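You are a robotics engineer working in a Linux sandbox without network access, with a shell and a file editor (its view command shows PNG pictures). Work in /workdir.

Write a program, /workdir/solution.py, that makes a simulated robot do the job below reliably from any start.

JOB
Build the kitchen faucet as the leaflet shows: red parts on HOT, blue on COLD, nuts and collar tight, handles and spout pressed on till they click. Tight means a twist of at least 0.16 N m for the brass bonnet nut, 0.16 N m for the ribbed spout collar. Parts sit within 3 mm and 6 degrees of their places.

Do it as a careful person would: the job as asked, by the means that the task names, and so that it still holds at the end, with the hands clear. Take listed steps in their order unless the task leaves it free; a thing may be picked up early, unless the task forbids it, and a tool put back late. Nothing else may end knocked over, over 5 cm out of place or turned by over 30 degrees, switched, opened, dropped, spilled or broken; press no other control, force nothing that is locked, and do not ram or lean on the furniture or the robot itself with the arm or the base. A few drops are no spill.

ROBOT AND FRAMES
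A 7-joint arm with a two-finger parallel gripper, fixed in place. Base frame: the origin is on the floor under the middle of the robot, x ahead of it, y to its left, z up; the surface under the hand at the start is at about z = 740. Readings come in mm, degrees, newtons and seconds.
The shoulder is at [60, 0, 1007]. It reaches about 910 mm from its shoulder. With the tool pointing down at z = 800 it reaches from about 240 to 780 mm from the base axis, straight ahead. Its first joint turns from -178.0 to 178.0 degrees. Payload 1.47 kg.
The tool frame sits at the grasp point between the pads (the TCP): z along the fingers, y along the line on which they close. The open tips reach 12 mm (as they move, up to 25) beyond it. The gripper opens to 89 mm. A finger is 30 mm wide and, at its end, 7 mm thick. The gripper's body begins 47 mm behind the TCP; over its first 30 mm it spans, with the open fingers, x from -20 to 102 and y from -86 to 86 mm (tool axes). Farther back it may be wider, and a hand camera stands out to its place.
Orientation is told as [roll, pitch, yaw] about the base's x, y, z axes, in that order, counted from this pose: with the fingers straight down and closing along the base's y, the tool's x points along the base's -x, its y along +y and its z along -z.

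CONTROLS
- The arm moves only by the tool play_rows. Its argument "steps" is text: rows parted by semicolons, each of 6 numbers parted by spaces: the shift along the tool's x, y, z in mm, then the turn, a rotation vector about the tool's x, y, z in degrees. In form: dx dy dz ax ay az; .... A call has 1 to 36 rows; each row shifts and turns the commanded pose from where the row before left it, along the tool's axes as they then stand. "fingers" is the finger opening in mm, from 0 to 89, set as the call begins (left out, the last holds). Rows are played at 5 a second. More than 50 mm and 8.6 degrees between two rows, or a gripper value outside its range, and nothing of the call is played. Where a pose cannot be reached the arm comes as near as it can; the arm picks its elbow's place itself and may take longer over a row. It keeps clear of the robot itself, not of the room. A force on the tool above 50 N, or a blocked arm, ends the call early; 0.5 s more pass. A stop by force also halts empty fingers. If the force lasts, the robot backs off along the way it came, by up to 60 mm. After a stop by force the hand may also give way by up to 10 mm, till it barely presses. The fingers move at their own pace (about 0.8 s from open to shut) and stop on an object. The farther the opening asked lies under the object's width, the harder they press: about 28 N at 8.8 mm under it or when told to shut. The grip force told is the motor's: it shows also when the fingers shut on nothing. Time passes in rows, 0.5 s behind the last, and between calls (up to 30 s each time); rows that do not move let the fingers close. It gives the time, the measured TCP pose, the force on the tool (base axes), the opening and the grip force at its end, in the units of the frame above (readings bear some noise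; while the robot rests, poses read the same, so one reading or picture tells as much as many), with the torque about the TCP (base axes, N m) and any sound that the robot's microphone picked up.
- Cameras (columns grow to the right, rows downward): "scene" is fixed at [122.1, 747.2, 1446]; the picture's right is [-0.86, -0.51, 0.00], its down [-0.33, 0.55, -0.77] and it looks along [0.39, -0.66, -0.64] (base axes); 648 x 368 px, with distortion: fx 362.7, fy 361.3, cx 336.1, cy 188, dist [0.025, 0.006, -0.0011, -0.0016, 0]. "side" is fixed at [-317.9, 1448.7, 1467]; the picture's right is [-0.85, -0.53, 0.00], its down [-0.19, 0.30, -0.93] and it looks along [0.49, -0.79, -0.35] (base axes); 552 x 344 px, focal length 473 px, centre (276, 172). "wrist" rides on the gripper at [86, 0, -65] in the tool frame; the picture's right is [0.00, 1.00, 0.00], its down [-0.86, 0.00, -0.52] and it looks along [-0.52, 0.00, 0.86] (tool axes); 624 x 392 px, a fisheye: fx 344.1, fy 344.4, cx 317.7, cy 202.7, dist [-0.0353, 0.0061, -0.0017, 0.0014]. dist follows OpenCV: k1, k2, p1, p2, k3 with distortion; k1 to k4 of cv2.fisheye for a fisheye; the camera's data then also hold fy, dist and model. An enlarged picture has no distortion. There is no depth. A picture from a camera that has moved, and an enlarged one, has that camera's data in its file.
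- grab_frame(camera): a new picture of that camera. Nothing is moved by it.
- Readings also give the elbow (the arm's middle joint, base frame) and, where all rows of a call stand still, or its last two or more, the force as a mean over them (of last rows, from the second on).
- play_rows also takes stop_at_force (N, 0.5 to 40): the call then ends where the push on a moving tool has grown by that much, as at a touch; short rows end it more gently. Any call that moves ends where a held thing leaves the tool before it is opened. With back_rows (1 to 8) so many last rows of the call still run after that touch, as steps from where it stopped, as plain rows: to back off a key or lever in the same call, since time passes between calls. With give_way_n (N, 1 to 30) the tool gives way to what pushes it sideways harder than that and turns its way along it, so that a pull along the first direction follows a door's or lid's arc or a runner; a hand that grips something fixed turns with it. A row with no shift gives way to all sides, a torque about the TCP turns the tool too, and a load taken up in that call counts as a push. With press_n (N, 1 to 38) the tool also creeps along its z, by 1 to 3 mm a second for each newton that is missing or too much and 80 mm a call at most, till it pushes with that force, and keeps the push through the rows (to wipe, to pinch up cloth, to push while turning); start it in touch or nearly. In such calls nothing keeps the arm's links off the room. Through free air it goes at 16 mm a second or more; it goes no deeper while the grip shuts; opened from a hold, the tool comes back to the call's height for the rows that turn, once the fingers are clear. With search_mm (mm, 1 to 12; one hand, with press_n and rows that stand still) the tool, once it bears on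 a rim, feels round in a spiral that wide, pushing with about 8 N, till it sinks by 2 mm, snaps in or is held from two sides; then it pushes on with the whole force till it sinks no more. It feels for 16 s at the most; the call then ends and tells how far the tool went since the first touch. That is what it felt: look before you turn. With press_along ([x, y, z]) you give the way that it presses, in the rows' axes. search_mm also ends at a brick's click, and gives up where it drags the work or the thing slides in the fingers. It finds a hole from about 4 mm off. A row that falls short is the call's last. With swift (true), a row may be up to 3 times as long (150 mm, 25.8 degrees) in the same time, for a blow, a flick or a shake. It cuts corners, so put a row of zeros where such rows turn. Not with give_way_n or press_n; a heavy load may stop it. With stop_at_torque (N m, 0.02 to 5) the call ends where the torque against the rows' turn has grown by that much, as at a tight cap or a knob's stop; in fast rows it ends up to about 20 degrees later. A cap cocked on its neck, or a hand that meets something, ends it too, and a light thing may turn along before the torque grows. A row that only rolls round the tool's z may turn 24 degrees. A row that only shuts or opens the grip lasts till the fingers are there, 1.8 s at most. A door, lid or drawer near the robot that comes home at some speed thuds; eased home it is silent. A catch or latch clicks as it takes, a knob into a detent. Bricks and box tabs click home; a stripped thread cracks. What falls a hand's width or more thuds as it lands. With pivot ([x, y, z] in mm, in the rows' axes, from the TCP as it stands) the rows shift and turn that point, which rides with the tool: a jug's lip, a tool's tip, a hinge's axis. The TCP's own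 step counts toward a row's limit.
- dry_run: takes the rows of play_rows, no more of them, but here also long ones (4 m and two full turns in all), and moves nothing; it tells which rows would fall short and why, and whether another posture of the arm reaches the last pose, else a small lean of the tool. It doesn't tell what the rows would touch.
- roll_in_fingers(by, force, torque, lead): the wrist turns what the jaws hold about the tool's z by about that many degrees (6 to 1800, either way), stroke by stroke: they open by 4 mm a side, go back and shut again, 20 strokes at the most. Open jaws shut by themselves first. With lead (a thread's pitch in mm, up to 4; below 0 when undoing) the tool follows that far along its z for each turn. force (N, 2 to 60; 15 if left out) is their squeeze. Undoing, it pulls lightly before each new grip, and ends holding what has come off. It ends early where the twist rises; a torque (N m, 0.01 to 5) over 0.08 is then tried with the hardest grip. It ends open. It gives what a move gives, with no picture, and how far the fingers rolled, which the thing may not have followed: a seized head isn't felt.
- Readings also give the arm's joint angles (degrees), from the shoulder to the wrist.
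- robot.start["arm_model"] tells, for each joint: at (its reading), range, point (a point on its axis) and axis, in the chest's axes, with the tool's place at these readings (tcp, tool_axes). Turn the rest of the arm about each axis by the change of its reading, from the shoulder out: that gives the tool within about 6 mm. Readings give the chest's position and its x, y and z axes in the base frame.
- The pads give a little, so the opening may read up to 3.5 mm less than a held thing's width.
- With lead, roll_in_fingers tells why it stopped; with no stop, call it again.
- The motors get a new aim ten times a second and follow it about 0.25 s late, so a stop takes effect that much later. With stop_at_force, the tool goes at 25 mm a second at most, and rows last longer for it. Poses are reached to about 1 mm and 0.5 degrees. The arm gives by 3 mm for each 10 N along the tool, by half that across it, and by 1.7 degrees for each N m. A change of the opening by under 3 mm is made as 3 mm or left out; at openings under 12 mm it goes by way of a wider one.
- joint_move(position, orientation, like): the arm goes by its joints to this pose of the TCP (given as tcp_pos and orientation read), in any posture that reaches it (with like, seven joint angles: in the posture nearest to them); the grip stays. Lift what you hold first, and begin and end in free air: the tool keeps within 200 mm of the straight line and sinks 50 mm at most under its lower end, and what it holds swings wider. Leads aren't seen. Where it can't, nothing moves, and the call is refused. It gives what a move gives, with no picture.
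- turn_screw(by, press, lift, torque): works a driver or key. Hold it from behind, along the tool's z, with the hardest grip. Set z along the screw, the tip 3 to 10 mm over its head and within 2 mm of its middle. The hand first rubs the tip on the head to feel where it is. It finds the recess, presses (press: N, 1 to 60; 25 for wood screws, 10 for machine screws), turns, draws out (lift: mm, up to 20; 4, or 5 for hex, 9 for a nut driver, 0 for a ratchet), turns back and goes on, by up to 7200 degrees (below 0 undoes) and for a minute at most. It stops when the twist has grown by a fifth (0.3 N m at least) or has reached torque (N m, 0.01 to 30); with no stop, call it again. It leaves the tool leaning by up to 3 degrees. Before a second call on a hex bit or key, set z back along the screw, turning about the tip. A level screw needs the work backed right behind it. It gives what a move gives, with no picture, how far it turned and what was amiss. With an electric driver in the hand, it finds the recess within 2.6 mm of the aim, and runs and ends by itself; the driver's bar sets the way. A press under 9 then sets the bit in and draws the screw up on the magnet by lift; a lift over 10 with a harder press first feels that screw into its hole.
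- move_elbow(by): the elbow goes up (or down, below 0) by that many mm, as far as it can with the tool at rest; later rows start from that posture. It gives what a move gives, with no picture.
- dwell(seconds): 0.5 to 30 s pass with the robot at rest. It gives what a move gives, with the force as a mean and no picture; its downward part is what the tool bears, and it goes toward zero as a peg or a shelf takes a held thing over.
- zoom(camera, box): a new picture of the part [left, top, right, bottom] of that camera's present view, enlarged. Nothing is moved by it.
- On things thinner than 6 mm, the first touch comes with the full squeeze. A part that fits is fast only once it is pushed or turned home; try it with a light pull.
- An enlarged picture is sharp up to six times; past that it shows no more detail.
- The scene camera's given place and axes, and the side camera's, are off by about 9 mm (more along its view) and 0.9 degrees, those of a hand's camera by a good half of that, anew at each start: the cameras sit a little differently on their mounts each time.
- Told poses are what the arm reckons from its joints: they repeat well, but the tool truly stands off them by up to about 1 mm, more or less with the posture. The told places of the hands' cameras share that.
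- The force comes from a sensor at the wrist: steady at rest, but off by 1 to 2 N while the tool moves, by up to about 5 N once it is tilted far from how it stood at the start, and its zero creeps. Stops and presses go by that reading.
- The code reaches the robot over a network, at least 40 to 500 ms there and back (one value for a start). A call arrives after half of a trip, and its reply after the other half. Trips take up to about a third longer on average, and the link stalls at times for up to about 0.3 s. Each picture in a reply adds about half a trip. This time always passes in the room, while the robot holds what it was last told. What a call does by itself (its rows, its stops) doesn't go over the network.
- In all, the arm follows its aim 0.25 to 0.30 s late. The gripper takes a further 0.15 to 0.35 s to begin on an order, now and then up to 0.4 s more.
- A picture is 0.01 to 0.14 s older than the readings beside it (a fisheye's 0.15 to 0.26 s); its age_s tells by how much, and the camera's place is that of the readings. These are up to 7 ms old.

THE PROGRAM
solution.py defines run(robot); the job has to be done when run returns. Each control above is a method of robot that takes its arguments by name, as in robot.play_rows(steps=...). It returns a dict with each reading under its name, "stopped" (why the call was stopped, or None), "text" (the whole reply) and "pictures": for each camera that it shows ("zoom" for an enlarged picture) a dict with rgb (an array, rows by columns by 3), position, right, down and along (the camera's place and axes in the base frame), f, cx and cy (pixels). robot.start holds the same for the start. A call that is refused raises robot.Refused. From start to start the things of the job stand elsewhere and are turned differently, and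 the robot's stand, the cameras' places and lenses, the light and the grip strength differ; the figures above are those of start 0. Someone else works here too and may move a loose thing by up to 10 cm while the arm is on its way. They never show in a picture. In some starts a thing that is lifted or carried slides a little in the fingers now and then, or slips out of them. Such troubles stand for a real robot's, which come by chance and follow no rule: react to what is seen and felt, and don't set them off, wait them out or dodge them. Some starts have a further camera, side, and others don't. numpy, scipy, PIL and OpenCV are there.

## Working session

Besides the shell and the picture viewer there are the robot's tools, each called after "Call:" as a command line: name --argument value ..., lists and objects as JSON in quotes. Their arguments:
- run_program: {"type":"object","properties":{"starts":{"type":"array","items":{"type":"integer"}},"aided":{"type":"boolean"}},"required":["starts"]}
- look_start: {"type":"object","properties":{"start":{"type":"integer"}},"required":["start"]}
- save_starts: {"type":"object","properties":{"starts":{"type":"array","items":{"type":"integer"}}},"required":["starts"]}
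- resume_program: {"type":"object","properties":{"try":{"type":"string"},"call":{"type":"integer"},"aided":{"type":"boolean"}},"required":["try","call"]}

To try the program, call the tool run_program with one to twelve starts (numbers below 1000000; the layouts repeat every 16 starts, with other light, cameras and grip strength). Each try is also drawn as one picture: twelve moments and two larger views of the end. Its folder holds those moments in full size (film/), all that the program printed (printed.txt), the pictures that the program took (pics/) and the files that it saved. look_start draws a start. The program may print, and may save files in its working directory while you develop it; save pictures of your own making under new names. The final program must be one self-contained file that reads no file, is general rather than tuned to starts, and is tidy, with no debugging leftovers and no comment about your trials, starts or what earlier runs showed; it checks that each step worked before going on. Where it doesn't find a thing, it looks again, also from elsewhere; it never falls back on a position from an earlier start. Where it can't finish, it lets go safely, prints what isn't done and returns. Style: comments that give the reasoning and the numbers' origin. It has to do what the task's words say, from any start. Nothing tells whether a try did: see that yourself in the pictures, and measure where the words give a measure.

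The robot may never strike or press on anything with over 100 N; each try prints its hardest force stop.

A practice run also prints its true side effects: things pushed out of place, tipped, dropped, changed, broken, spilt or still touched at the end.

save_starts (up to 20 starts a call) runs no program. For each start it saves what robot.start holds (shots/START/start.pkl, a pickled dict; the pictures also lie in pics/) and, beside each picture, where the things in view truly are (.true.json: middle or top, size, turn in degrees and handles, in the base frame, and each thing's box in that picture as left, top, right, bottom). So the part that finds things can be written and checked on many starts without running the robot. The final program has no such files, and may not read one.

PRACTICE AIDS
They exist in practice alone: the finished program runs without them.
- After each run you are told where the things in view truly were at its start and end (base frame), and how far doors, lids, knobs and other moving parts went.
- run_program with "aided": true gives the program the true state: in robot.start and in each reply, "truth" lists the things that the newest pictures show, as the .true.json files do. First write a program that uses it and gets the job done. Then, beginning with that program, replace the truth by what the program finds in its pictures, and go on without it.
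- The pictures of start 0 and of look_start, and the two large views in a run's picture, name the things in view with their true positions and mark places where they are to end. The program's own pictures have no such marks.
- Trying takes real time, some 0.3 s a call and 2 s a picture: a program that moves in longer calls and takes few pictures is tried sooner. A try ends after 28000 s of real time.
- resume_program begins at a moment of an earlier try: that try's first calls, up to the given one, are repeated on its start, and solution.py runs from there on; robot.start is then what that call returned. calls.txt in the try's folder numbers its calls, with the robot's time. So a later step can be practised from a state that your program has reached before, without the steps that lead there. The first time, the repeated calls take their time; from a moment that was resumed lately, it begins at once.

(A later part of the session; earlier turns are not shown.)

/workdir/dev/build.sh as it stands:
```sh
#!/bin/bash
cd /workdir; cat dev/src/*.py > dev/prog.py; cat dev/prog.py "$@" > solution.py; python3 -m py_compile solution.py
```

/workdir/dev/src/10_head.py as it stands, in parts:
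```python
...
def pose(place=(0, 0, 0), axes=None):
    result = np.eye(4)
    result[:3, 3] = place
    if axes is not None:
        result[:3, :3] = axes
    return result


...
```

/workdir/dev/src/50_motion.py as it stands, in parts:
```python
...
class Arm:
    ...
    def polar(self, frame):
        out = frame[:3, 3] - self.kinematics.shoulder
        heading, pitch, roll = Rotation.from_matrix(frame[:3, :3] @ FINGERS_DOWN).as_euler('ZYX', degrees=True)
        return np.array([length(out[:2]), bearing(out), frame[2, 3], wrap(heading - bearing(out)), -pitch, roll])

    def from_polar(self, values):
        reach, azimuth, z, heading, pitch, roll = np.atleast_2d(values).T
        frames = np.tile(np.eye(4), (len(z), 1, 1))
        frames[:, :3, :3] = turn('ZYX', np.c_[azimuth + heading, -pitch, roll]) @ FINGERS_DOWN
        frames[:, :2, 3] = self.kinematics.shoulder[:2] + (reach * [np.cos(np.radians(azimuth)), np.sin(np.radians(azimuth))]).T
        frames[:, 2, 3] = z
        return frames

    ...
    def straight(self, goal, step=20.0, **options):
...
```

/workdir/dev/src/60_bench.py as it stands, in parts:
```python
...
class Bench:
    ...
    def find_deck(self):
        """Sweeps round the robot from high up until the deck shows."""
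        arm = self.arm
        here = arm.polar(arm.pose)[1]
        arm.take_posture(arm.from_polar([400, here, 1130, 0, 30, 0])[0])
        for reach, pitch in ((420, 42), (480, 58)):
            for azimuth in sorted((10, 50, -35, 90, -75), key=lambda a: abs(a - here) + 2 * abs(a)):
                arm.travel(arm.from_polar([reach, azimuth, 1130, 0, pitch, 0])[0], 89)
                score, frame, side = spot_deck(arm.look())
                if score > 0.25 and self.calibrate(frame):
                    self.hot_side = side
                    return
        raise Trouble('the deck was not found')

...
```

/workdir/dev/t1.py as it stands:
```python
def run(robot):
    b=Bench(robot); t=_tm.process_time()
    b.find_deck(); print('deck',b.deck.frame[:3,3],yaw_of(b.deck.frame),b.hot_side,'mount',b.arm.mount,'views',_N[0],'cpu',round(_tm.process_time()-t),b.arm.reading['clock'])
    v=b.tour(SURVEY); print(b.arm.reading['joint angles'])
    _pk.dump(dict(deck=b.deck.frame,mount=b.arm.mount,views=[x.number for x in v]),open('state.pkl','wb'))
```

```bash
cd /workdir; python3 - <<'E'
import re
p='dev/src/60_bench.py'; s=open(p).read()
s=s.replace("""        here = arm.polar(arm.pose)[1]
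        arm.take_posture""","""        here = arm.polar(arm.pose)[1]
        arm.straight(pose(arm.from_polar([400, here, 1130, 0, 0, 0])[0, :3, 3], arm.pose[:3, :3]))
        arm.take_posture""").replace("score > 0.25","score > 0.35")
open(p,'w').write(s)
E
dev/build.sh dev/hooks.py dev/t1.py
```

```text
(no output)
```

Call:
run_program --starts '[3,7]' --aided true

```text
start 3: the program ran to its end; ended at 73 s after 47 calls; force stops 0; side effects: none; picture: runs/009_start3/film.png
truly, at the start (base frame, mm): chrome deck plate middle [410.0, -289.0, 746.0], turned -127.0 degrees; red valve cartridge middle [460.0, -668.0, 771.0], turned -45.0 degrees; chrome bell cover middle [689.0, -88.0, 758.0], turned -1.0 degrees; blue valve cartridge middle [368.0, -452.0, 771.0], turned -87.0 degrees; chrome bell cover middle [568.0, -191.0, 758.0], turned 34.0 degrees; brass bonnet nut middle [881.0, -274.0, 747.0], turned 130.0 degrees; brass bonnet nut middle [771.0, -160.0, 747.0], turned 147.0 degrees; red cross handle middle [204.0, -472.0, 756.0], turned -13.0 degrees; blue cross handle middle [297.0, -529.0, 756.0], turned -118.0 degrees; ribbed spout collar middle [716.0, -288.0, 755.0], turned 2.0 degrees; gooseneck spout middle [345.0, -588.0, 847.0], turned -45.0 degrees
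truly, at the end (base frame, mm): chrome deck plate middle [410.0, -289.0, 746.0], turned -127.0 degrees; red valve cartridge middle [460.0, -668.0, 771.0], turned -45.0 degrees; chrome bell cover middle [689.0, -88.0, 758.0], turned -1.0 degrees; blue valve cartridge middle [368.0, -452.0, 771.0], turned -87.0 degrees; chrome bell cover middle [568.0, -191.0, 758.0], turned 34.0 degrees; brass bonnet nut middle [881.0, -274.0, 747.0], turned 130.0 degrees; brass bonnet nut middle [771.0, -160.0, 747.0], turned 147.0 degrees; red cross handle middle [204.0, -472.0, 756.0], turned -13.0 degrees; blue cross handle middle [297.0, -529.0, 756.0], turned -118.0 degrees; ribbed spout collar middle [716.0, -288.0, 755.0], turned 2.0 degrees; gooseneck spout middle [345.0, -588.0, 847.0], turned -45.0 degrees; faucet leaflet middle [732.0, -511.0, 873.0], turned -131.0 degrees; green ground bar middle [891.0, -57.0, 755.0], turned -135.0 degrees; cable grommet middle [955.0, -64.0, 754.0], turned -135.0 degrees; steel panel cover middle [815.0, 58.0, 764.0], turned -135.0 degrees; white neutral bar middle [965.0, 18.0, 755.0], turned -135.0 degrees
deck [ 523.41 -368.68  821.4 ] -45.080020446151885 1 mount [ 6.77 -2.49 -4.09 -0.34 -0.19 -0.26] views 9 cpu 10 46.9
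[-38.3, 53.2, 54.6, 42.6, -48.2, 67.9, 14.4]

start 7: the program crashed; ended at 86 s after 35 calls; force stops 0; side effects: none; picture: runs/009_start7/film.png
truly, at the start (base frame, mm): chrome deck plate middle [439.0, 2.0, 746.0], turned -91.0 degrees; red valve cartridge middle [705.0, -227.0, 771.0], turned -52.0 degrees; chrome bell cover middle [586.0, 260.0, 758.0], turned -56.0 degrees; blue valve cartridge middle [659.0, -199.0, 771.0], turned -45.0 degrees; chrome bell cover middle [449.0, 353.0, 758.0], turned -97.0 degrees; brass bonnet nut middle [429.0, 271.0, 747.0], turned 173.0 degrees; brass bonnet nut middle [481.0, 207.0, 747.0], turned -143.0 degrees; red cross handle middle [357.0, -285.0, 756.0], turned 147.0 degrees; blue cross handle middle [481.0, -253.0, 756.0], turned -8.0 degrees; gooseneck spout middle [560.0, -272.0, 847.0], turned 0.0 degrees
truly, at the end (base frame, mm): chrome deck plate middle [439.0, 2.0, 746.0], turned -91.0 degrees; red valve cartridge middle [705.0, -227.0, 771.0], turned -52.0 degrees; chrome bell cover middle [586.0, 260.0, 758.0], turned -56.0 degrees; blue valve cartridge middle [659.0, -199.0, 771.0], turned -45.0 degrees; chrome bell cover middle [449.0, 353.0, 758.0], turned -97.0 degrees; brass bonnet nut middle [429.0, 271.0, 747.0], turned 173.0 degrees; brass bonnet nut middle [481.0, 207.0, 747.0], turned -143.0 degrees; red cross handle middle [357.0, -285.0, 756.0], turned 147.0 degrees; blue cross handle middle [481.0, -253.0, 756.0], turned -8.0 degrees; gooseneck spout middle [560.0, -272.0, 847.0], turned 0.0 degrees
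Traceback (most recent call last):
  File "solution.py", line 977, in run
    b.find_deck(); print('deck',b.deck.frame[:3,3],yaw_of(b.deck.frame),b.hot_side,'mount',b.arm.mount,'views',_N[0],'cpu',round(_tm.process_time()-t),b.arm.reading['clock'])
    ~~~~~~~~~~~^^
  File "solution.py", line 891, in find_deck
    raise Trouble('the deck was not found')
<run_path>.Trouble: the deck was not found
```

```bash
cd /workdir && ls dev dev/src runs && cat dev/build.sh dev/hooks.py dev/t1.py && wc -l dev/src/*.py
```

```text
dev:
build.sh
e1.py
e2.py
e3.py
e4.py
hooks.py
lib0.py
mont.py
prog.py
src
t1.py
v0.py

dev/src:
10_head.py
20_solids.py
30_shapes.py
40_vision.py
50_motion.py
60_bench.py

runs:
002_start7
003_start11
005_start11
006_start11
007_start11
008_start11
009_start3
009_start7
#!/bin/bash
cd /workdir; cat dev/src/*.py > dev/prog.py; cat dev/prog.py "$@" > solution.py; python3 -m py_compile solution.py

# ---- dev hooks
import pickle as _pk, time as _tm
_N=[0]
_look=Arm.look
def _look2(self,*a,**k):
    v=_look(self,*a,**k); _N[0]+=1
    d={k:getattr(v,k) for k in ('told','focal','centre','fisheye','tool')}
    d.update(gap=self.gap,mount=self.mount.copy(),png=cv2.imencode('.png',v.rgb)[1])
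    _pk.dump(d,open('view%03d.pkl'%_N[0],'wb')); v.number=_N[0]
    return v
Arm.look=_look2
_call=Arm.call
VERBOSE=[False]
def _call2(self,control,**k):
    r=_call(self,control,**k)
    if VERBOSE[0] or (r['stopped'] and 'as much as was asked' not in r['stopped']): show(self,control+' '+str({a:b for a,b in k.items() if a!='steps'}))
    return r
Arm.call=_call2
def show(arm,tag=''):
    r=arm.reading
    extra=[l[:260] for l in r['text'].split('\n') if l.split(':')[0] not in ('clock','tcp_pos','orientation','ft_force','moment','finger_gap','finger_force','joint angles','elbow','chest position','chest axes',"joints allow a turn about the tool's z of",'stops so far') and 'as much as was asked' not in l]
    print(' ',tag,r['clock'],r['tcp_pos'],r['orientation'],'F',r['ft_force'],'M',r['moment'],'gap',r['finger_gap'],r['finger_force'],'STOP' if r['stopped'] else '',extra or '')
np.set_printoptions(precision=2,suppress=True,linewidth=200)
def run(robot):
    b=Bench(robot); t=_tm.process_time()
    b.find_deck(); print('deck',b.deck.frame[:3,3],yaw_of(b.deck.frame),b.hot_side,'mount',b.arm.mount,'views',_N[0],'cpu',round(_tm.process_time()-t),b.arm.reading['clock'])
    v=b.tour(SURVEY); print(b.arm.reading['joint angles'])
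    _pk.dump(dict(deck=b.deck.frame,mount=b.arm.mount,views=[x.number for x in v]),open('state.pkl','wb'))
  101 dev/src/10_head.py
  186 dev/src/20_solids.py
  152 dev/src/30_shapes.py
  226 dev/src/40_vision.py
  189 dev/src/50_motion.py
   96 dev/src/60_bench.py
  950 total
```

```bash
cd /workdir && cat dev/src/10_head.py dev/src/20_solids.py dev/src/30_shapes.py
```

```text
"""Builds the kitchen faucet as its leaflet shows.

Order: deck plate, cartridges, nuts and collar, bell covers, handles, spout.
Every thing is found in the wrist camera's pictures by fitting its known edges.
Every move is checked against a model of the hand, the arm and the things found.
Units are mm, degrees, N and N m. A pose is a 4 x 4 matrix in the base frame.
"""
import itertools
import math
import re

import cv2
import numpy as np
from scipy.optimize import least_squares
from scipy.spatial.transform import Rotation

UP = np.array([0.0, 0.0, 1.0])
FINGERS_DOWN = np.diag([1.0, -1.0, -1.0])   # tool axes with the camera on the +x side
TOLD_ZERO = np.diag([-1.0, 1.0, -1.0])      # tool axes at the told orientation [0, 0, 0]
NOMINAL_BENCH = 740.0                       # from the task; measured once the deck is found


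class Trouble(Exception):
    """A step did not work out; the caller may try it again."""


# ---------------------------------------------------------------- geometry

def turn(axis, degrees):
    return Rotation.from_euler(axis, degrees, degrees=True).as_matrix()


def pose(place=(0, 0, 0), axes=None):
    result = np.eye(4)
    result[:3, 3] = place
    if axes is not None:
        result[:3, :3] = axes
    return result


def upright(x, y, z, yaw=0.0):
    return pose((x, y, z), turn('z', yaw))


def nudge(step):
    """The pose of a shift and a rotation vector."""
    return pose(step[:3], Rotation.from_rotvec(step[3:], degrees=True).as_matrix())


def shifted(frame, by):
    return pose(frame[:3, 3] + by, frame[:3, :3])


def inverse(frame):
    return pose(-frame[:3, :3].T @ frame[:3, 3], frame[:3, :3].T)


def carry(frame, points):
    return np.asarray(points, float) @ frame[:3, :3].T + frame[:3, 3]


def length(vectors):
    return np.linalg.norm(vectors, axis=-1)


def unit(vectors):
    return vectors / (length(vectors)[..., None] + 1e-12)


def wrap(degrees, period=360.0):
    return (degrees + period / 2) % period - period / 2


def bearing(vector):
    return math.degrees(math.atan2(vector[1], vector[0]))


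def yaw_of(frame):
    return bearing(frame[:3, 0])


def lean_of(frame):
    return math.degrees(math.acos(np.clip(frame[2, 2], -1, 1)))


def apart(a, b):
    """Distance and angle between two poses."""
    angle = Rotation.from_matrix(a[:3, :3].T @ b[:3, :3]).magnitude()
    return length(a[:3, 3] - b[:3, 3]), math.degrees(angle)


def tool_axes(heading, pitch=0.0):
    """The camera's side faces `heading`; pitch swings the fingers toward that side."""
    return turn('z', heading) @ FINGERS_DOWN @ turn('y', pitch)


def spread(reach, step):
    """Values from -reach to reach, through 0."""
    count = int(round(reach / step))
    return np.arange(-count, count + 1) * float(step)


# ---------------------------------------------------------------- solids

def block(middle, half, corner=0.0, axes=None):
    """A box whose upright edges are rounded: box, cylinder or slot-shaped plate."""
    return pose(middle, axes), np.array(half, float), corner


def drum(radius, bottom, top, x=0.0, y=0.0):
    return block((x, y, (bottom + top) / 2), (radius, radius, (top - bottom) / 2), radius)


def rod(start, end, radius):
    start, end = np.array(start, float), np.array(end, float)
    axes = Rotation.align_vectors([unit(end - start)], [UP])[0].as_matrix()
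    return block((start + end) / 2, (radius, radius, length(end - start) / 2), radius, axes)


def placed(frame, blocks):
    return [(frame @ own, half, corner) for own, half, corner in blocks]


def skin(blocks, spacing=9.0):
    """Points that cover the sides of some blocks."""
    points = []
    for frame, half, corner in blocks:
        flat = half[:2] - corner
        rim = [np.sign(d) * flat + corner * d for d in
               (turn('z', angle + 11.25)[:2, 0] for angle in np.arange(16) * 22.5)]
        rim = np.vstack([np.linspace(a, b, int(length(b - a) / spacing) + 1, endpoint=False)
                         for a, b in zip(rim, rim[1:] + rim[:1])])
        if half[:2].max() < spacing + 4:
            rim = rim[::2]
        for z in np.linspace(-half[2], half[2], int(half[2] / spacing) + 2):
            points.append(carry(frame, np.c_[rim, np.full(len(rim), z)]))
    return np.vstack(points)


class Solids:
    """Signed distances to a set of blocks."""

    def __init__(self, blocks):
        frames = np.array([inverse(b[0]) for b in blocks], np.float32)
        self.axes, self.offset = frames[:, :3, :3], frames[:, :3, 3:]
        self.corner = np.array([b[2] for b in blocks], np.float32)[:, None]
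        self.half = np.array([b[1] for b in blocks], np.float32)[:, :, None]

    def each(self, points, chosen=slice(None)):
        local = np.abs(self.axes[chosen] @ points.T.astype(np.float32) + self.offset[chosen])
        x, y, z = (local - self.half[chosen]).transpose(1, 0, 2)
        corner = self.corner[chosen]
        x, y = x + corner, y + corner
        side = np.hypot(np.maximum(x, 0), np.maximum(y, 0)) + np.minimum(np.maximum(x, y), 0) - corner
        return np.hypot(np.maximum(side, 0), np.maximum(z, 0)) + np.minimum(np.maximum(side, z), 0)

    def distance(self, points):
        # Blocks that cannot be the nearest for any point, or only from afar, are left out.
        middle = points.mean(0)
        from_middle = self.each(middle[None])[:, 0]
        chosen = from_middle <= max(from_middle.min(), length(points - middle).max() + 100)
        return self.each(points, chosen).min(0)

    def hide(self, points, eye):
        """Which points cannot be seen from the eye, by marching along their rays."""
        way, far = unit(eye - points), length(eye - points)
        gone, hidden = np.full(len(points), 1.0), np.zeros(len(points), bool)
        for _ in range(30):
            live = np.flatnonzero(~hidden & (gone < far))
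            if not len(live):
                break
            gap = self.distance(points[live] + gone[live, None] * way[live])
            hidden[live] = gap < -0.4
            gone[live] += np.maximum(gap, 1.5 + 0.05 * gone[live])
        return hidden


# ---------------------------------------------------------------- the hand

CAMERA_PLACE = np.array([86.0, 0.0, -65.0])       # in the tool frame, from the task
CAMERA_PITCH = 31.2                               # its view leans so far toward the fingers


def tip_reach(gap):
    """How far the tips pass the TCP. They swing on 55 mm links: 12 mm open, 25 mm shut."""
    return math.sqrt(55 ** 2 - (gap / 2 - 8.5) ** 2) - 30


def knuckle(gap):
    """y and z of the linkage's outer bend, measured in pictures at three openings."""
    return np.interp(gap, (0, 30, 62, 89), (48, 61, 73, 82)), np.interp(gap, (0, 30, 62, 89), (-37, -45, -56, -69))


def finger_blocks(gap):
    """What the fingers hide from the camera, in the tool frame, with a little to spare."""
    tip, (bend_y, bend_z) = tip_reach(gap), knuckle(gap)
    blocks = []
    for side in (1, -1):
        blocks += [block((0, side * (gap / 2 + 4.5), tip - 20), (15.5, 4, 20.5)),
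                   block((0, side * (gap / 2 + 11), tip - 31), (13, 5, 23)),
                   rod((0, side * (gap / 2 + 13), tip - 45), (0, side * bend_y, bend_z), 12)]
    return blocks


def hand_balls(gap):
    """The hand as balls (x, y, z, radius) in the tool frame, measured in pictures of it.

    The pads are exact. The other balls are about 3 mm too large, as room for error.
    """
    tip, (bend_y, bend_z) = tip_reach(gap), knuckle(gap)
    balls = []
    for side in (1, -1):
        for x, back in itertools.product((-15, -7.5, 0, 7.5, 15), (0, 10, 20, 30, 40)):
            if back == 0 or abs(x) == 15:
                balls += [(x, side * (gap / 2 + y), tip - back, 0) for y in (0, 7)]
        for x, back in itertools.product((-5, 5), (13, 22, 31)):
            balls.append((x, side * (gap / 2 + 9), tip - back, 5))
        balls += [(x, side * (gap / 2 + 11), tip - 45, 8) for x in (-8, 8)]
        joints = [(gap / 2 + 11, tip - 45), (bend_y, bend_z), (45, -84)]
        for a, b in zip(joints, joints[1:]):
            balls += [(0, side * y, z, 9) for y, z in np.linspace(a, b, 5)[1:]]
        balls.append((0, side * 45, -164, 14))                          # cable plug
    for z in (-58, -76, -95, -115, -135):                               # tapering body
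        half = np.interp(z, (-150, -47), (37.5, 21)) - 9
        balls += [(x, y, z, 12) for x in (-half, half) for y in np.linspace(-41, 41, 6)]
        balls += [(0, y, z, 12) for y in (-41, 41)]
    balls += [(-44, y, z, 16) for y in (-8, 8) for z in (-92, -110)]    # box on the far side
    balls += [(x, 0, z, 11) for x, z in np.linspace((42, -118), (74, -94), 4)]
    balls += [(89, 0, -76, 26)]                                         # camera
    balls += [(0, 0, z, 43) for z in (-150, -175, -200, -225, -250)]    # flange and last link
    return np.array(balls, float)


class Kinematics:
    """The arm's posture for a tool pose, with the elbow straight above the reach."""

    def __init__(self, start):
        model = start['arm_model']
        chest = pose(start['chest position'], np.array(start['chest axes']).T)
        self.points = carry(chest, model['point'])
        self.axes = unit(np.array(model['axis']) @ chest[:3, :3].T)
        self.tool = chest @ pose(model['tcp'], np.array(model['tool_axes']).T)
        self.at = np.radians(model['at'])
        self.limits = np.array(model['range'])
        self.shoulder = self.points[1]

    def forward(self, angles):
        count = len(angles)
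        rotation, shift = np.tile(np.eye(3), (count, 1, 1)), np.zeros((count, 3))
        points, axes = [], []
        for joint in range(7):
            points.append(rotation @ self.points[joint] + shift)
            axes.append(rotation @ self.axes[joint])
            change = (angles[:, joint] - self.at[joint])[:, None] * self.axes[joint]
            rotation = rotation @ Rotation.from_rotvec(change).as_matrix()
            shift = points[-1] - rotation @ self.points[joint]
        return (rotation @ self.tool[:3, :3], rotation @ self.tool[:3, 3] + shift,
                np.stack(points, 1), np.stack(axes, 1))

    def solve(self, poses):
        """Joint angles, whether they reach each pose, and the places of the joints."""
        poses = np.asarray(poses)
        out = poses[:, :3, 3] - 247 * poses[:, :3, 2] - self.shoulder     # 247: TCP to wrist
        azimuth = np.arctan2(out[:, 1], out[:, 0])
        facing = np.arctan2(poses[:, 0, 1], -poses[:, 1, 1])
        angles = np.tile(np.radians([0.0, 15, 0, 100, 0, 55, 0]), (len(poses), 1))
        angles[:, 0] = azimuth
        angles[:, 6] = wrap(azimuth - facing, 2 * np.pi)
        lever = 200.0                                                     # weighs radians against mm
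        for _ in range(22):
            rotation, place, points, axes = self.forward(angles)
            twist = Rotation.from_matrix(poses[:, :3, :3] @ rotation.transpose(0, 2, 1)).as_rotvec()
            error = np.c_[poses[:, :3, 3] - place, lever * twist]
            if np.abs(error).max() < 0.2:
                break
            slope = np.concatenate([np.cross(axes, place[:, None] - points), lever * axes], 2)
            slope[:, 2] = 0
            step = np.linalg.solve(slope @ slope.transpose(0, 2, 1) + 60 * np.eye(7), slope @ error[..., None])[..., 0]
            angles += step / np.maximum(1, np.abs(step).max(1, keepdims=True) / 0.4)
            angles[:, 3] = np.maximum(angles[:, 3], math.radians(STRETCHED))
        angles = np.degrees(angles)
        within = (angles > self.limits[:, 0] + 8) & (angles < self.limits[:, 1] - 8)
        return angles, (length(error) < 1) & within.all(1), points


STRETCHED = 33.0    # elbow angle 10 degrees short of the longest reach of the arm's model


# ---------------------------------------------------------------- the things
# All sizes were measured in enlarged pictures. A thing's origin is the middle of its foot.
# A curve is (points, tangents, radii): a sharp edge has radius 0; a round bar is given
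# by its axis, because its outline depends on where it is seen from.

def ring(radius, z, x=0.0, y=0.0, start=0.0, span=360.0):
    count = int(span / 360 * (20 + 1.2 * radius))
    angle = np.radians(start + (np.arange(count) + 0.5) * span / count)
    cos, sin, zero = np.cos(angle), np.sin(angle), np.zeros(count)
    return np.c_[x + radius * cos, y + radius * sin, zero + z], np.c_[-sin, cos, zero], zero


def line(start, end, count, radius=0.0):
    start, end = np.array(start, float), np.array(end, float)
    points = start + ((np.arange(count) + 0.5) / count)[:, None] * (end - start)
    return points, np.tile(unit(end - start), (count, 1)), np.full(count, float(radius))


def outline(corners, spacing):
    corners = np.array(corners, float)
    return [line(a, b, max(2, int(length(b - a) / spacing))) for a, b in zip(corners, np.roll(corners, -1, 0))]


def oblong(x, y, z, half_x, half_y, spacing):
    return outline([(x + i * half_x, y + j * half_y, z) for i, j in ((1, 1), (-1, 1), (-1, -1), (1, -1))], spacing)


class Shape:
    def __init__(self, curves, blocks, period=0.0):
        """period: the turn about z after which it looks the same; 0 for a round thing."""
        self.points, self.tangents, self.radii = (np.concatenate(c) for c in zip(*curves))
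        self.blocks, self.period = blocks, period
        self.solids = Solids(blocks)
        self.skin = skin(blocks, 9.0 if np.ptp(self.points, axis=0).max() < 300 else 40.0)
        self.middle = (self.skin.min(0) + self.skin.max(0)) / 2
        self.height = self.skin[:, 2].max()

    def edges(self, eye):
        """Points and tangents of the edges that face an eye in the thing's own frame."""
        bar = self.radii > 0
        aside = unit(np.cross(self.tangents, self.points - eye)) * self.radii[:, None]
        points = np.vstack([self.points + aside, (self.points - aside)[bar]])
        tangents = np.vstack([self.tangents, self.tangents[bar]])
        seen = ~self.solids.hide(points, eye) & (length(np.cross(tangents, unit(points - eye))) > 0.25)
        return points[seen], tangents[seen]


DECK_HEIGHT = 80.0       # its top over the bench
VALVE_SPACING = 101.6    # middle pipe to valve pipes
VALVE_TOP, MIDDLE_TOP = 33.4, 35.5
LABEL_X = -48.0
SPOUT_BEND, SPOUT_STEM = 55.0, 153.0    # radius of the gooseneck, and the height where it begins


def deck_shape():
    """Origin on the top, at the middle pipe. The labels lie toward -x."""
    curves = [ring(13.67, MIDDLE_TOP), ring(9.6, MIDDLE_TOP)]
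    blocks = [block((0, 0, -10), (64, 158, 10)), drum(13.6, 0, MIDDLE_TOP), block((0, 0, -76), (12, 182, 4))]
    for y in (VALVE_SPACING, -VALVE_SPACING):
        curves += [ring(13.67, VALVE_TOP, y=y), ring(11.7, VALVE_TOP, y=y)] + oblong(LABEL_X, y, 0, 10, 22, 3)
        blocks += [drum(13.6, 0, VALVE_TOP, y=y), block((0, np.sign(y) * 147, -50), (61, 11, 30))]
    return Shape(curves, blocks, 360)


def holder_shape():
    """Origin under the spout's hole; the strip with the two empty holes runs toward -x."""
    curves = oblong(0, 0, 50, 29, 24, 4) + [ring(10.5, 25, x=-92), ring(10.5, 25, x=-152)]
    curves += [line((-30, y, 25), (-180, y, 25), 25) for y in (-24, 24)] + [line((-180, -24, 25), (-180, 24, 25), 10)]
    return Shape(curves, [block((0, 0, 25), (29, 24, 25)), block((-104, 0, 12.5), (76, 24, 12.5))], 360)


def leaflet_shape():
    """An A3 board that leans back toward +x on a flat foot. Origin: middle of its front edge."""
    back, top = 134.0, 265.0
    lean = turn('y', math.degrees(math.atan2(back, top)))
    face = block(np.array([back / 2, 0, top / 2]) + 5 * lean[:, 0], (5, 210, 148.5), axes=lean)
    return Shape(outline([(0, -210, 0), (0, 210, 0), (back, 210, top), (back, -210, top)], 10), [face], 360)


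def plate_shape():
    curves = [ring(14.5, 12, x=x) for x in (-VALVE_SPACING, 0, VALVE_SPACING)]
    curves += [line((-100, y, 11), (100, y, 11), 20) for y in (-27.3, 27.3)]
    curves += [ring(27.3, 11, 100, 0, -90, 180), ring(27.3, 11, -100, 0, 90, 180)]
    return Shape(curves, [block((0, 0, 5.5), (128, 28, 5.5), 28)], 180)


def cartridge_shape():
    curves = [ring(3, 62), ring(10.15, 26.3), ring(10.15, 19), ring(10.1, 6.5), ring(10.15, 4),
              line((0, 0, 2), (0, 0, 26), 8, 10.1), line((0, 0, 27), (0, 0, 42), 8, 8), line((0, 0, 45), (0, 0, 61), 8, 4)]
    return Shape(curves, [drum(10.1, 0, 26.3), drum(8, 26.3, 43), drum(4, 43, 61.5)])


def nut_shape():
    corners = [turn('z', 60 * k) @ (19.65, 0, 15) for k in range(6)]
    slabs = [block((0, 0, 7.5), (9.8, 17, 7.5), axes=turn('z', 60 * k)) for k in range(3)]
    return Shape([ring(8.7, 15)] + outline(corners, 2.4), slabs, 60)


def collar_shape():
    return Shape([ring(19, 30), ring(10.5, 30)], [drum(19, 0, 30)])


def bell_shape():
    return Shape([ring(8.7, 36), ring(16, 36), ring(22.5, 31)],
                 [drum(24.5, 0, 24), drum(22.5, 24, 31), drum(16, 31, 36)])


def handle_shape():
    curves, blocks = [ring(9, 33), ring(12, 29)], [drum(12, 0, 29), drum(9, 29, 33)]
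    for k in range(4):
        way = turn('z', 90 * k)[:, 0]
        hub = 25 * UP
        curves += [line(hub + 13 * way, hub + 22 * way, 5, 4.2), line(hub + 24.5 * way, hub + 26.5 * way, 1, 5.2)]
        blocks += [rod(hub + 11 * way, hub + 23 * way, 4.2), rod(hub + 23 * way, hub + 29 * way, 5)]
    return Shape(curves, blocks, 90)


def spout_shape():
    """Origin at the tip of the spigot; the gooseneck bends toward +x."""
    bend = [np.array([SPOUT_BEND * (1 - math.cos(a)), 0, SPOUT_STEM + SPOUT_BEND * math.sin(a)])
            for a in np.radians(np.arange(0, 181, 15))]
    mouth = 2 * SPOUT_BEND
    curves = [line((0, 0, 66), bend[0], 22, 9), line((mouth, 0, 125), (mouth, 0, 139), 4, 12)]
    curves += [line(a, b, 3, 9) for a, b in zip(bend, bend[1:])]
    blocks = [drum(8.5, 0, 50), drum(12, 50, 62), drum(9, 62, SPOUT_STEM), drum(9, 139, SPOUT_STEM, x=mouth),
              drum(12, 125, 139, x=mouth)] + [rod(a, b, 9) for a, b in zip(bend[::2], bend[2::2])]
    return Shape(curves, blocks, 360)


SHAPES = {'deck': deck_shape(), 'holder': holder_shape(), 'leaflet': leaflet_shape(), 'plate': plate_shape(),
          'cartridge': cartridge_shape(), 'nut': nut_shape(), 'collar': collar_shape(), 'bell': bell_shape(),
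          'handle': handle_shape(), 'spout': spout_shape()}


class Thing:
    def __init__(self, kind, frame, colour=None):
        self.kind, self.frame, self.colour = kind, frame, colour
        self.shape = SHAPES[kind]
        self.fitted = False

    def __str__(self):
        return f'{self.colour} {self.kind}' if self.colour else self.kind

    @property
    def middle(self):
        return carry(self.frame, self.shape.middle)

    @property
    def blocks(self):
        return placed(self.frame, self.shape.blocks)
```

```bash
cd /workdir && cat dev/src/40_vision.py
```

```text
# ---------------------------------------------------------------- pictures

class View:
    """A wrist picture with its camera, and the tool's pose and opening at that time."""

    def __init__(self, picture, tool, gap, mount):
        self.rgb = np.ascontiguousarray(picture['rgb'], np.uint8)
        self.size = np.array(self.rgb.shape[1::-1])
        left, _, right = np.linalg.svd(np.c_[picture['right'], picture['down'], picture['along']])
        self.told = pose(picture['position'], left @ right)
        self.focal = np.array([picture['f'], picture.get('fy', picture['f'])])
        self.centre = np.array([picture['cx'], picture['cy']])
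        self.fisheye = picture['dist'] if picture.get('model') == 'fisheye' else None
        self.tool, self.fingers = tool, placed(tool, finger_blocks(gap))
        self.smooth = cv2.GaussianBlur(self.rgb.astype(np.float32), (0, 0), 0.8)
        self.fields = {}
        self.set_mount(mount)

    def set_mount(self, mount):
        """mount: how the camera truly stands off its told pose (shift, rotation vector)."""
        self.camera = self.told @ nudge(mount)
        self.eye = self.camera[:3, 3]

    def project(self, points):
        local = (points - self.eye) @ self.camera[:3, :3]
        if self.fisheye is None:
            return local[..., :2] / np.maximum(local[..., 2:], 1) * self.focal + self.centre
        off = np.hypot(local[..., 0], local[..., 1]) + 1e-9
        angle = np.arctan2(off, local[..., 2])
        bent = angle * np.polyval(np.r_[self.fisheye[::-1], 1], angle ** 2)
        return local[..., :2] * (bent / off)[..., None] * self.focal + self.centre

    def inside(self, pixels):
        return ((pixels > 3) & (pixels < self.size - 4)).all(-1)

    def scale_at(self, point):
        """Pixels per mm."""
        return self.focal[0] / length(point - self.eye)

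    def sample(self, image, pixels):
        pixels = pixels.astype(np.float32)
        return cv2.remap(image, pixels[..., 0], pixels[..., 1], cv2.INTER_LINEAR, borderMode=cv2.BORDER_REPLICATE)

    def sees(self, points, blocks=()):
        seen = self.inside(self.project(points))
        if seen.any():
            seen[seen] = ~Solids(self.fingers + list(blocks)).hide(points[seen], self.eye)
        return seen

    def edges(self, shape, frame, blocks=()):
        """The shape's edges that this picture shows, in the shape's own frame."""
        points, tangents = shape.edges(carry(inverse(frame), self.eye))
        seen = self.sees(carry(frame, points), blocks)
        return points[seen], tangents[seen]

    def normals(self, points, tangents):
        pixels = self.project(points)
        along = unit(self.project(points + 0.5 * tangents) - pixels)
        return pixels, np.stack([-along[..., 1], along[..., 0]], -1)

    def field(self, shrink):
        if shrink not in self.fields:
            self.fields[shrink] = edge_field(cv2.resize(self.rgb, None, fx=1 / shrink, fy=1 / shrink,
                                                        interpolation=cv2.INTER_AREA))
        return self.fields[shrink]

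    def nearest_edges(self, points, tangents, reach):
        """For each model point the best edge within `reach` pixels: place, normal and weight."""
        pixels, normals = self.normals(points, tangents)
        steps = spread(reach + 1, 0.5)
        profile = self.sample(self.smooth, pixels[:, None] + steps[:, None] * normals[:, None])
        slope = length(profile[:, 2:] - profile[:, :-2])
        before, here, after, steps = slope[:, :-2], slope[:, 1:-1], slope[:, 2:], steps[2:-2]
        merit = ((here >= before) & (here > after)) * np.sqrt(here) * np.exp(-(steps / reach) ** 2)
        best = np.arange(len(points)), merit.argmax(1)
        before, here, after = before[best], here[best], after[best]
        offset = steps[best[1]] + np.clip(0.25 * (before - after) / np.minimum(before - 2 * here + after, -1e-6), -0.3, 0.3)
        return pixels + offset[:, None] * normals, normals, (merit[best] > 0) * here / (here + 10)


def edge_field(image):
    """Edge direction at each pixel as (cos 2a, sin 2a), fading to 0 where there is no edge.

    Chrome is lighter or darker than the bench as the light falls, so the sign of an
    edge is ignored. A step of about 3 grey levels a pixel counts half.
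    """
    image = cv2.GaussianBlur(image.astype(np.float32), (0, 0), 0.7)
    dx, dy = cv2.Sobel(image, -1, 1, 0, scale=1 / 8), cv2.Sobel(image, -1, 0, 1, scale=1 / 8)
    xx, yy, xy = (dx * dx).sum(2), (dy * dy).sum(2), (dx * dy).sum(2)
    # Dividing by the energy round about keeps the flanks of a strong edge from counting as edge.
    total = np.maximum(xx + yy, cv2.GaussianBlur(xx + yy, (0, 0), 1.5)) + 3 * 3.0 ** 2
    return np.dstack([(xx - yy) / total, 2 * xy / total])


def doubled(normals):
    return np.stack([normals[..., 0] ** 2 - normals[..., 1] ** 2, 2 * normals[..., 0] * normals[..., 1]], -1)


def agreement(shape, views, frame, shifts, blocks=(), grain=1.0):
    """How well the pictures show the shape at `frame` moved by each shift: 1 at best, 0 by chance.

    grain (mm) is the error that may be left. A shape that is mostly hidden scores low.
    """
    total, count = np.zeros(len(shifts)), 0
    for view in views:
        points, tangents = view.edges(shape, frame, blocks)
        if not len(points):
            continue
        points = carry(frame, points)
        wanted = doubled(view.normals(points, tangents @ frame[:3, :3].T)[1])
        shrink = max(1, round(grain * view.scale_at(points.mean(0)) / 1.2))
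        pixels = view.project(points + shifts[:, None])
        found = view.sample(view.field(shrink), (pixels + 0.5) / shrink - 0.5)
        total += ((found * wanted).sum(2) * view.inside(pixels)).sum(1)
        count += len(points)
    return total / max(count, 0.5 * len(shape.points))


def search(shape, views, frames, shifts, blocks=(), grain=1.0):
    """The best of all frames and shifts, with its score."""
    scores = np.array([agreement(shape, views, frame, shifts, blocks, grain) for frame in frames])
    which, shift = np.unravel_index(scores.argmax(), scores.shape)
    return shifted(frames[which], shifts[shift]), scores.max()


def lattice(xs=(0,), ys=(0,), zs=(0,)):
    return np.array(list(itertools.product(xs, ys, zs)), float)


def turned(frame, angles):
    return [frame @ upright(0, 0, 0, angle) for angle in angles]


def fit(shape, views, frame, leeway, blocks=(), reaches=(2.0, 1.0, 0.6), pivot=None, mount=None):
    """Moves the shape onto the nearest edges. Returns its pose and the camera's mount.

    leeway: how far it may well move along and about the axes of `pivot` (its own frame if
    left out); 0 holds it. reaches: how far an edge is looked for in each round, in mm.
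    If a mount is given, it is fitted too.
    """
    pivot = frame if pivot is None else pivot
    start = inverse(pivot) @ frame
    first = np.r_[np.zeros(6), np.zeros(6) if mount is None else mount]
    leeway = np.r_[leeway, np.zeros(6) if mount is None else MOUNT_LEEWAY]
    free = leeway > 0

    def unpack(values):
        state = first.copy()
        state[free] = values
        if mount is not None:
            for view in views:
                view.set_mount(state[6:])
        return pivot @ nudge(state[:6]) @ start, state[6:]

    def misses(values, matches):
        now = unpack(values)[0]
        return np.concatenate([values / leeway[free]] + [
            2 * weight * ((view.project(carry(now, points)) - pixels) * normals).sum(1)
            for view, points, pixels, normals, weight in matches])

    values = first[free]
    for reach in reaches:
        now, matches = unpack(values)[0], []
        for view in views:
            points, tangents = view.edges(shape, now, blocks)
            if len(points):
                pixels = max(1.5, reach * view.scale_at(carry(now, points.mean(0))))
                matches.append((view, points) + view.nearest_edges(carry(now, points), tangents @ now[:3, :3].T, pixels))
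        values = least_squares(misses, values, args=(matches,), loss='cauchy', f_scale=1.5, max_nfev=25).x
    return unpack(values)


MOUNT_LEEWAY = (5, 5, 8, 0.6, 0.6, 0.6)     # what the task tells of the hand camera's error
ON_BENCH = (5, 5, 0, 0, 0, 10)


def tints(rgb):
    """How red and how blue each pixel is: about 1 on the painted parts, 0 or less on wood, brass and grey."""
    red, green, blue = np.moveaxis(np.log(rgb.astype(np.float32) + 6), -1, 0)
    return {'red': np.minimum(red - 2 * green + blue, 1.5 * (red - green)),
            'blue': np.minimum(blue - red, 2.5 * (blue - green))}


class Plan:
    """A level grid over the bench, onto which pictures are redrawn as if from straight above."""

    def __init__(self, frame, xs, ys):
        self.step = xs[1] - xs[0]
        self.frame = frame
        self.points = carry(frame, np.stack(np.meshgrid(xs, ys, [0.0]), -1)[:, :, 0]).astype(np.float32)

    def draw(self, view, height):
        return view.sample(view.rgb, view.project(self.points + height * UP))

    def seen(self, view, height, blocks=()):
        coarse = self.points[::6, ::6] + height * UP
        seen = view.sees(coarse.reshape(-1, 3), blocks).reshape(coarse.shape[:2]).astype(np.float32)
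        return cv2.resize(seen, self.points.shape[1::-1])

    def peaks(self, score, spacing, floor, most):
        size = 2 * int(spacing / self.step) + 1
        rows, columns = np.nonzero((score == cv2.dilate(score, np.ones((size, size), np.uint8))) & (score > floor))
        order = np.argsort(-score[rows, columns])[:most]
        return [self.points[r, c].astype(float) for r, c in zip(rows[order], columns[order])]


def spot_deck(view):
    """The deck's rough pose from its red and blue labels, and the side (+1, -1 in y) that is HOT."""
    below = upright(view.eye[0], view.eye[1], NOMINAL_BENCH + DECK_HEIGHT)
    plan = Plan(below, spread(520, 2), spread(520, 2))
    tint, seen = tints(plan.draw(view, 0)), plan.seen(view, 0)
    spots = {}
    for colour, image in tint.items():
        image = np.clip(image, 0, 0.6) * seen
        spots[colour] = plan.peaks(cv2.GaussianBlur(image, (0, 0), 4) - cv2.GaussianBlur(image, (0, 0), 14), 20, 0.08, 12)
    found = [(0.0, None, 0)]
    for red, blue in itertools.product(spots['red'], spots['blue']):
        if abs(length(red - blue) - 2 * VALVE_SPACING) < 20:
            for side in (1, -1):
                frame = upright(*(red + blue) / 2, bearing(side * (red - blue)) - 90) @ pose((-LABEL_X, 0, 0))
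                frame, score = search(SHAPES['deck'], [view], turned(frame, spread(3, 1.5)),
                                      lattice(spread(8, 1.5), spread(8, 1.5), spread(16, 4)), grain=2)
                found.append((score, frame, side))
    return max(found, key=lambda item: item[0])
```

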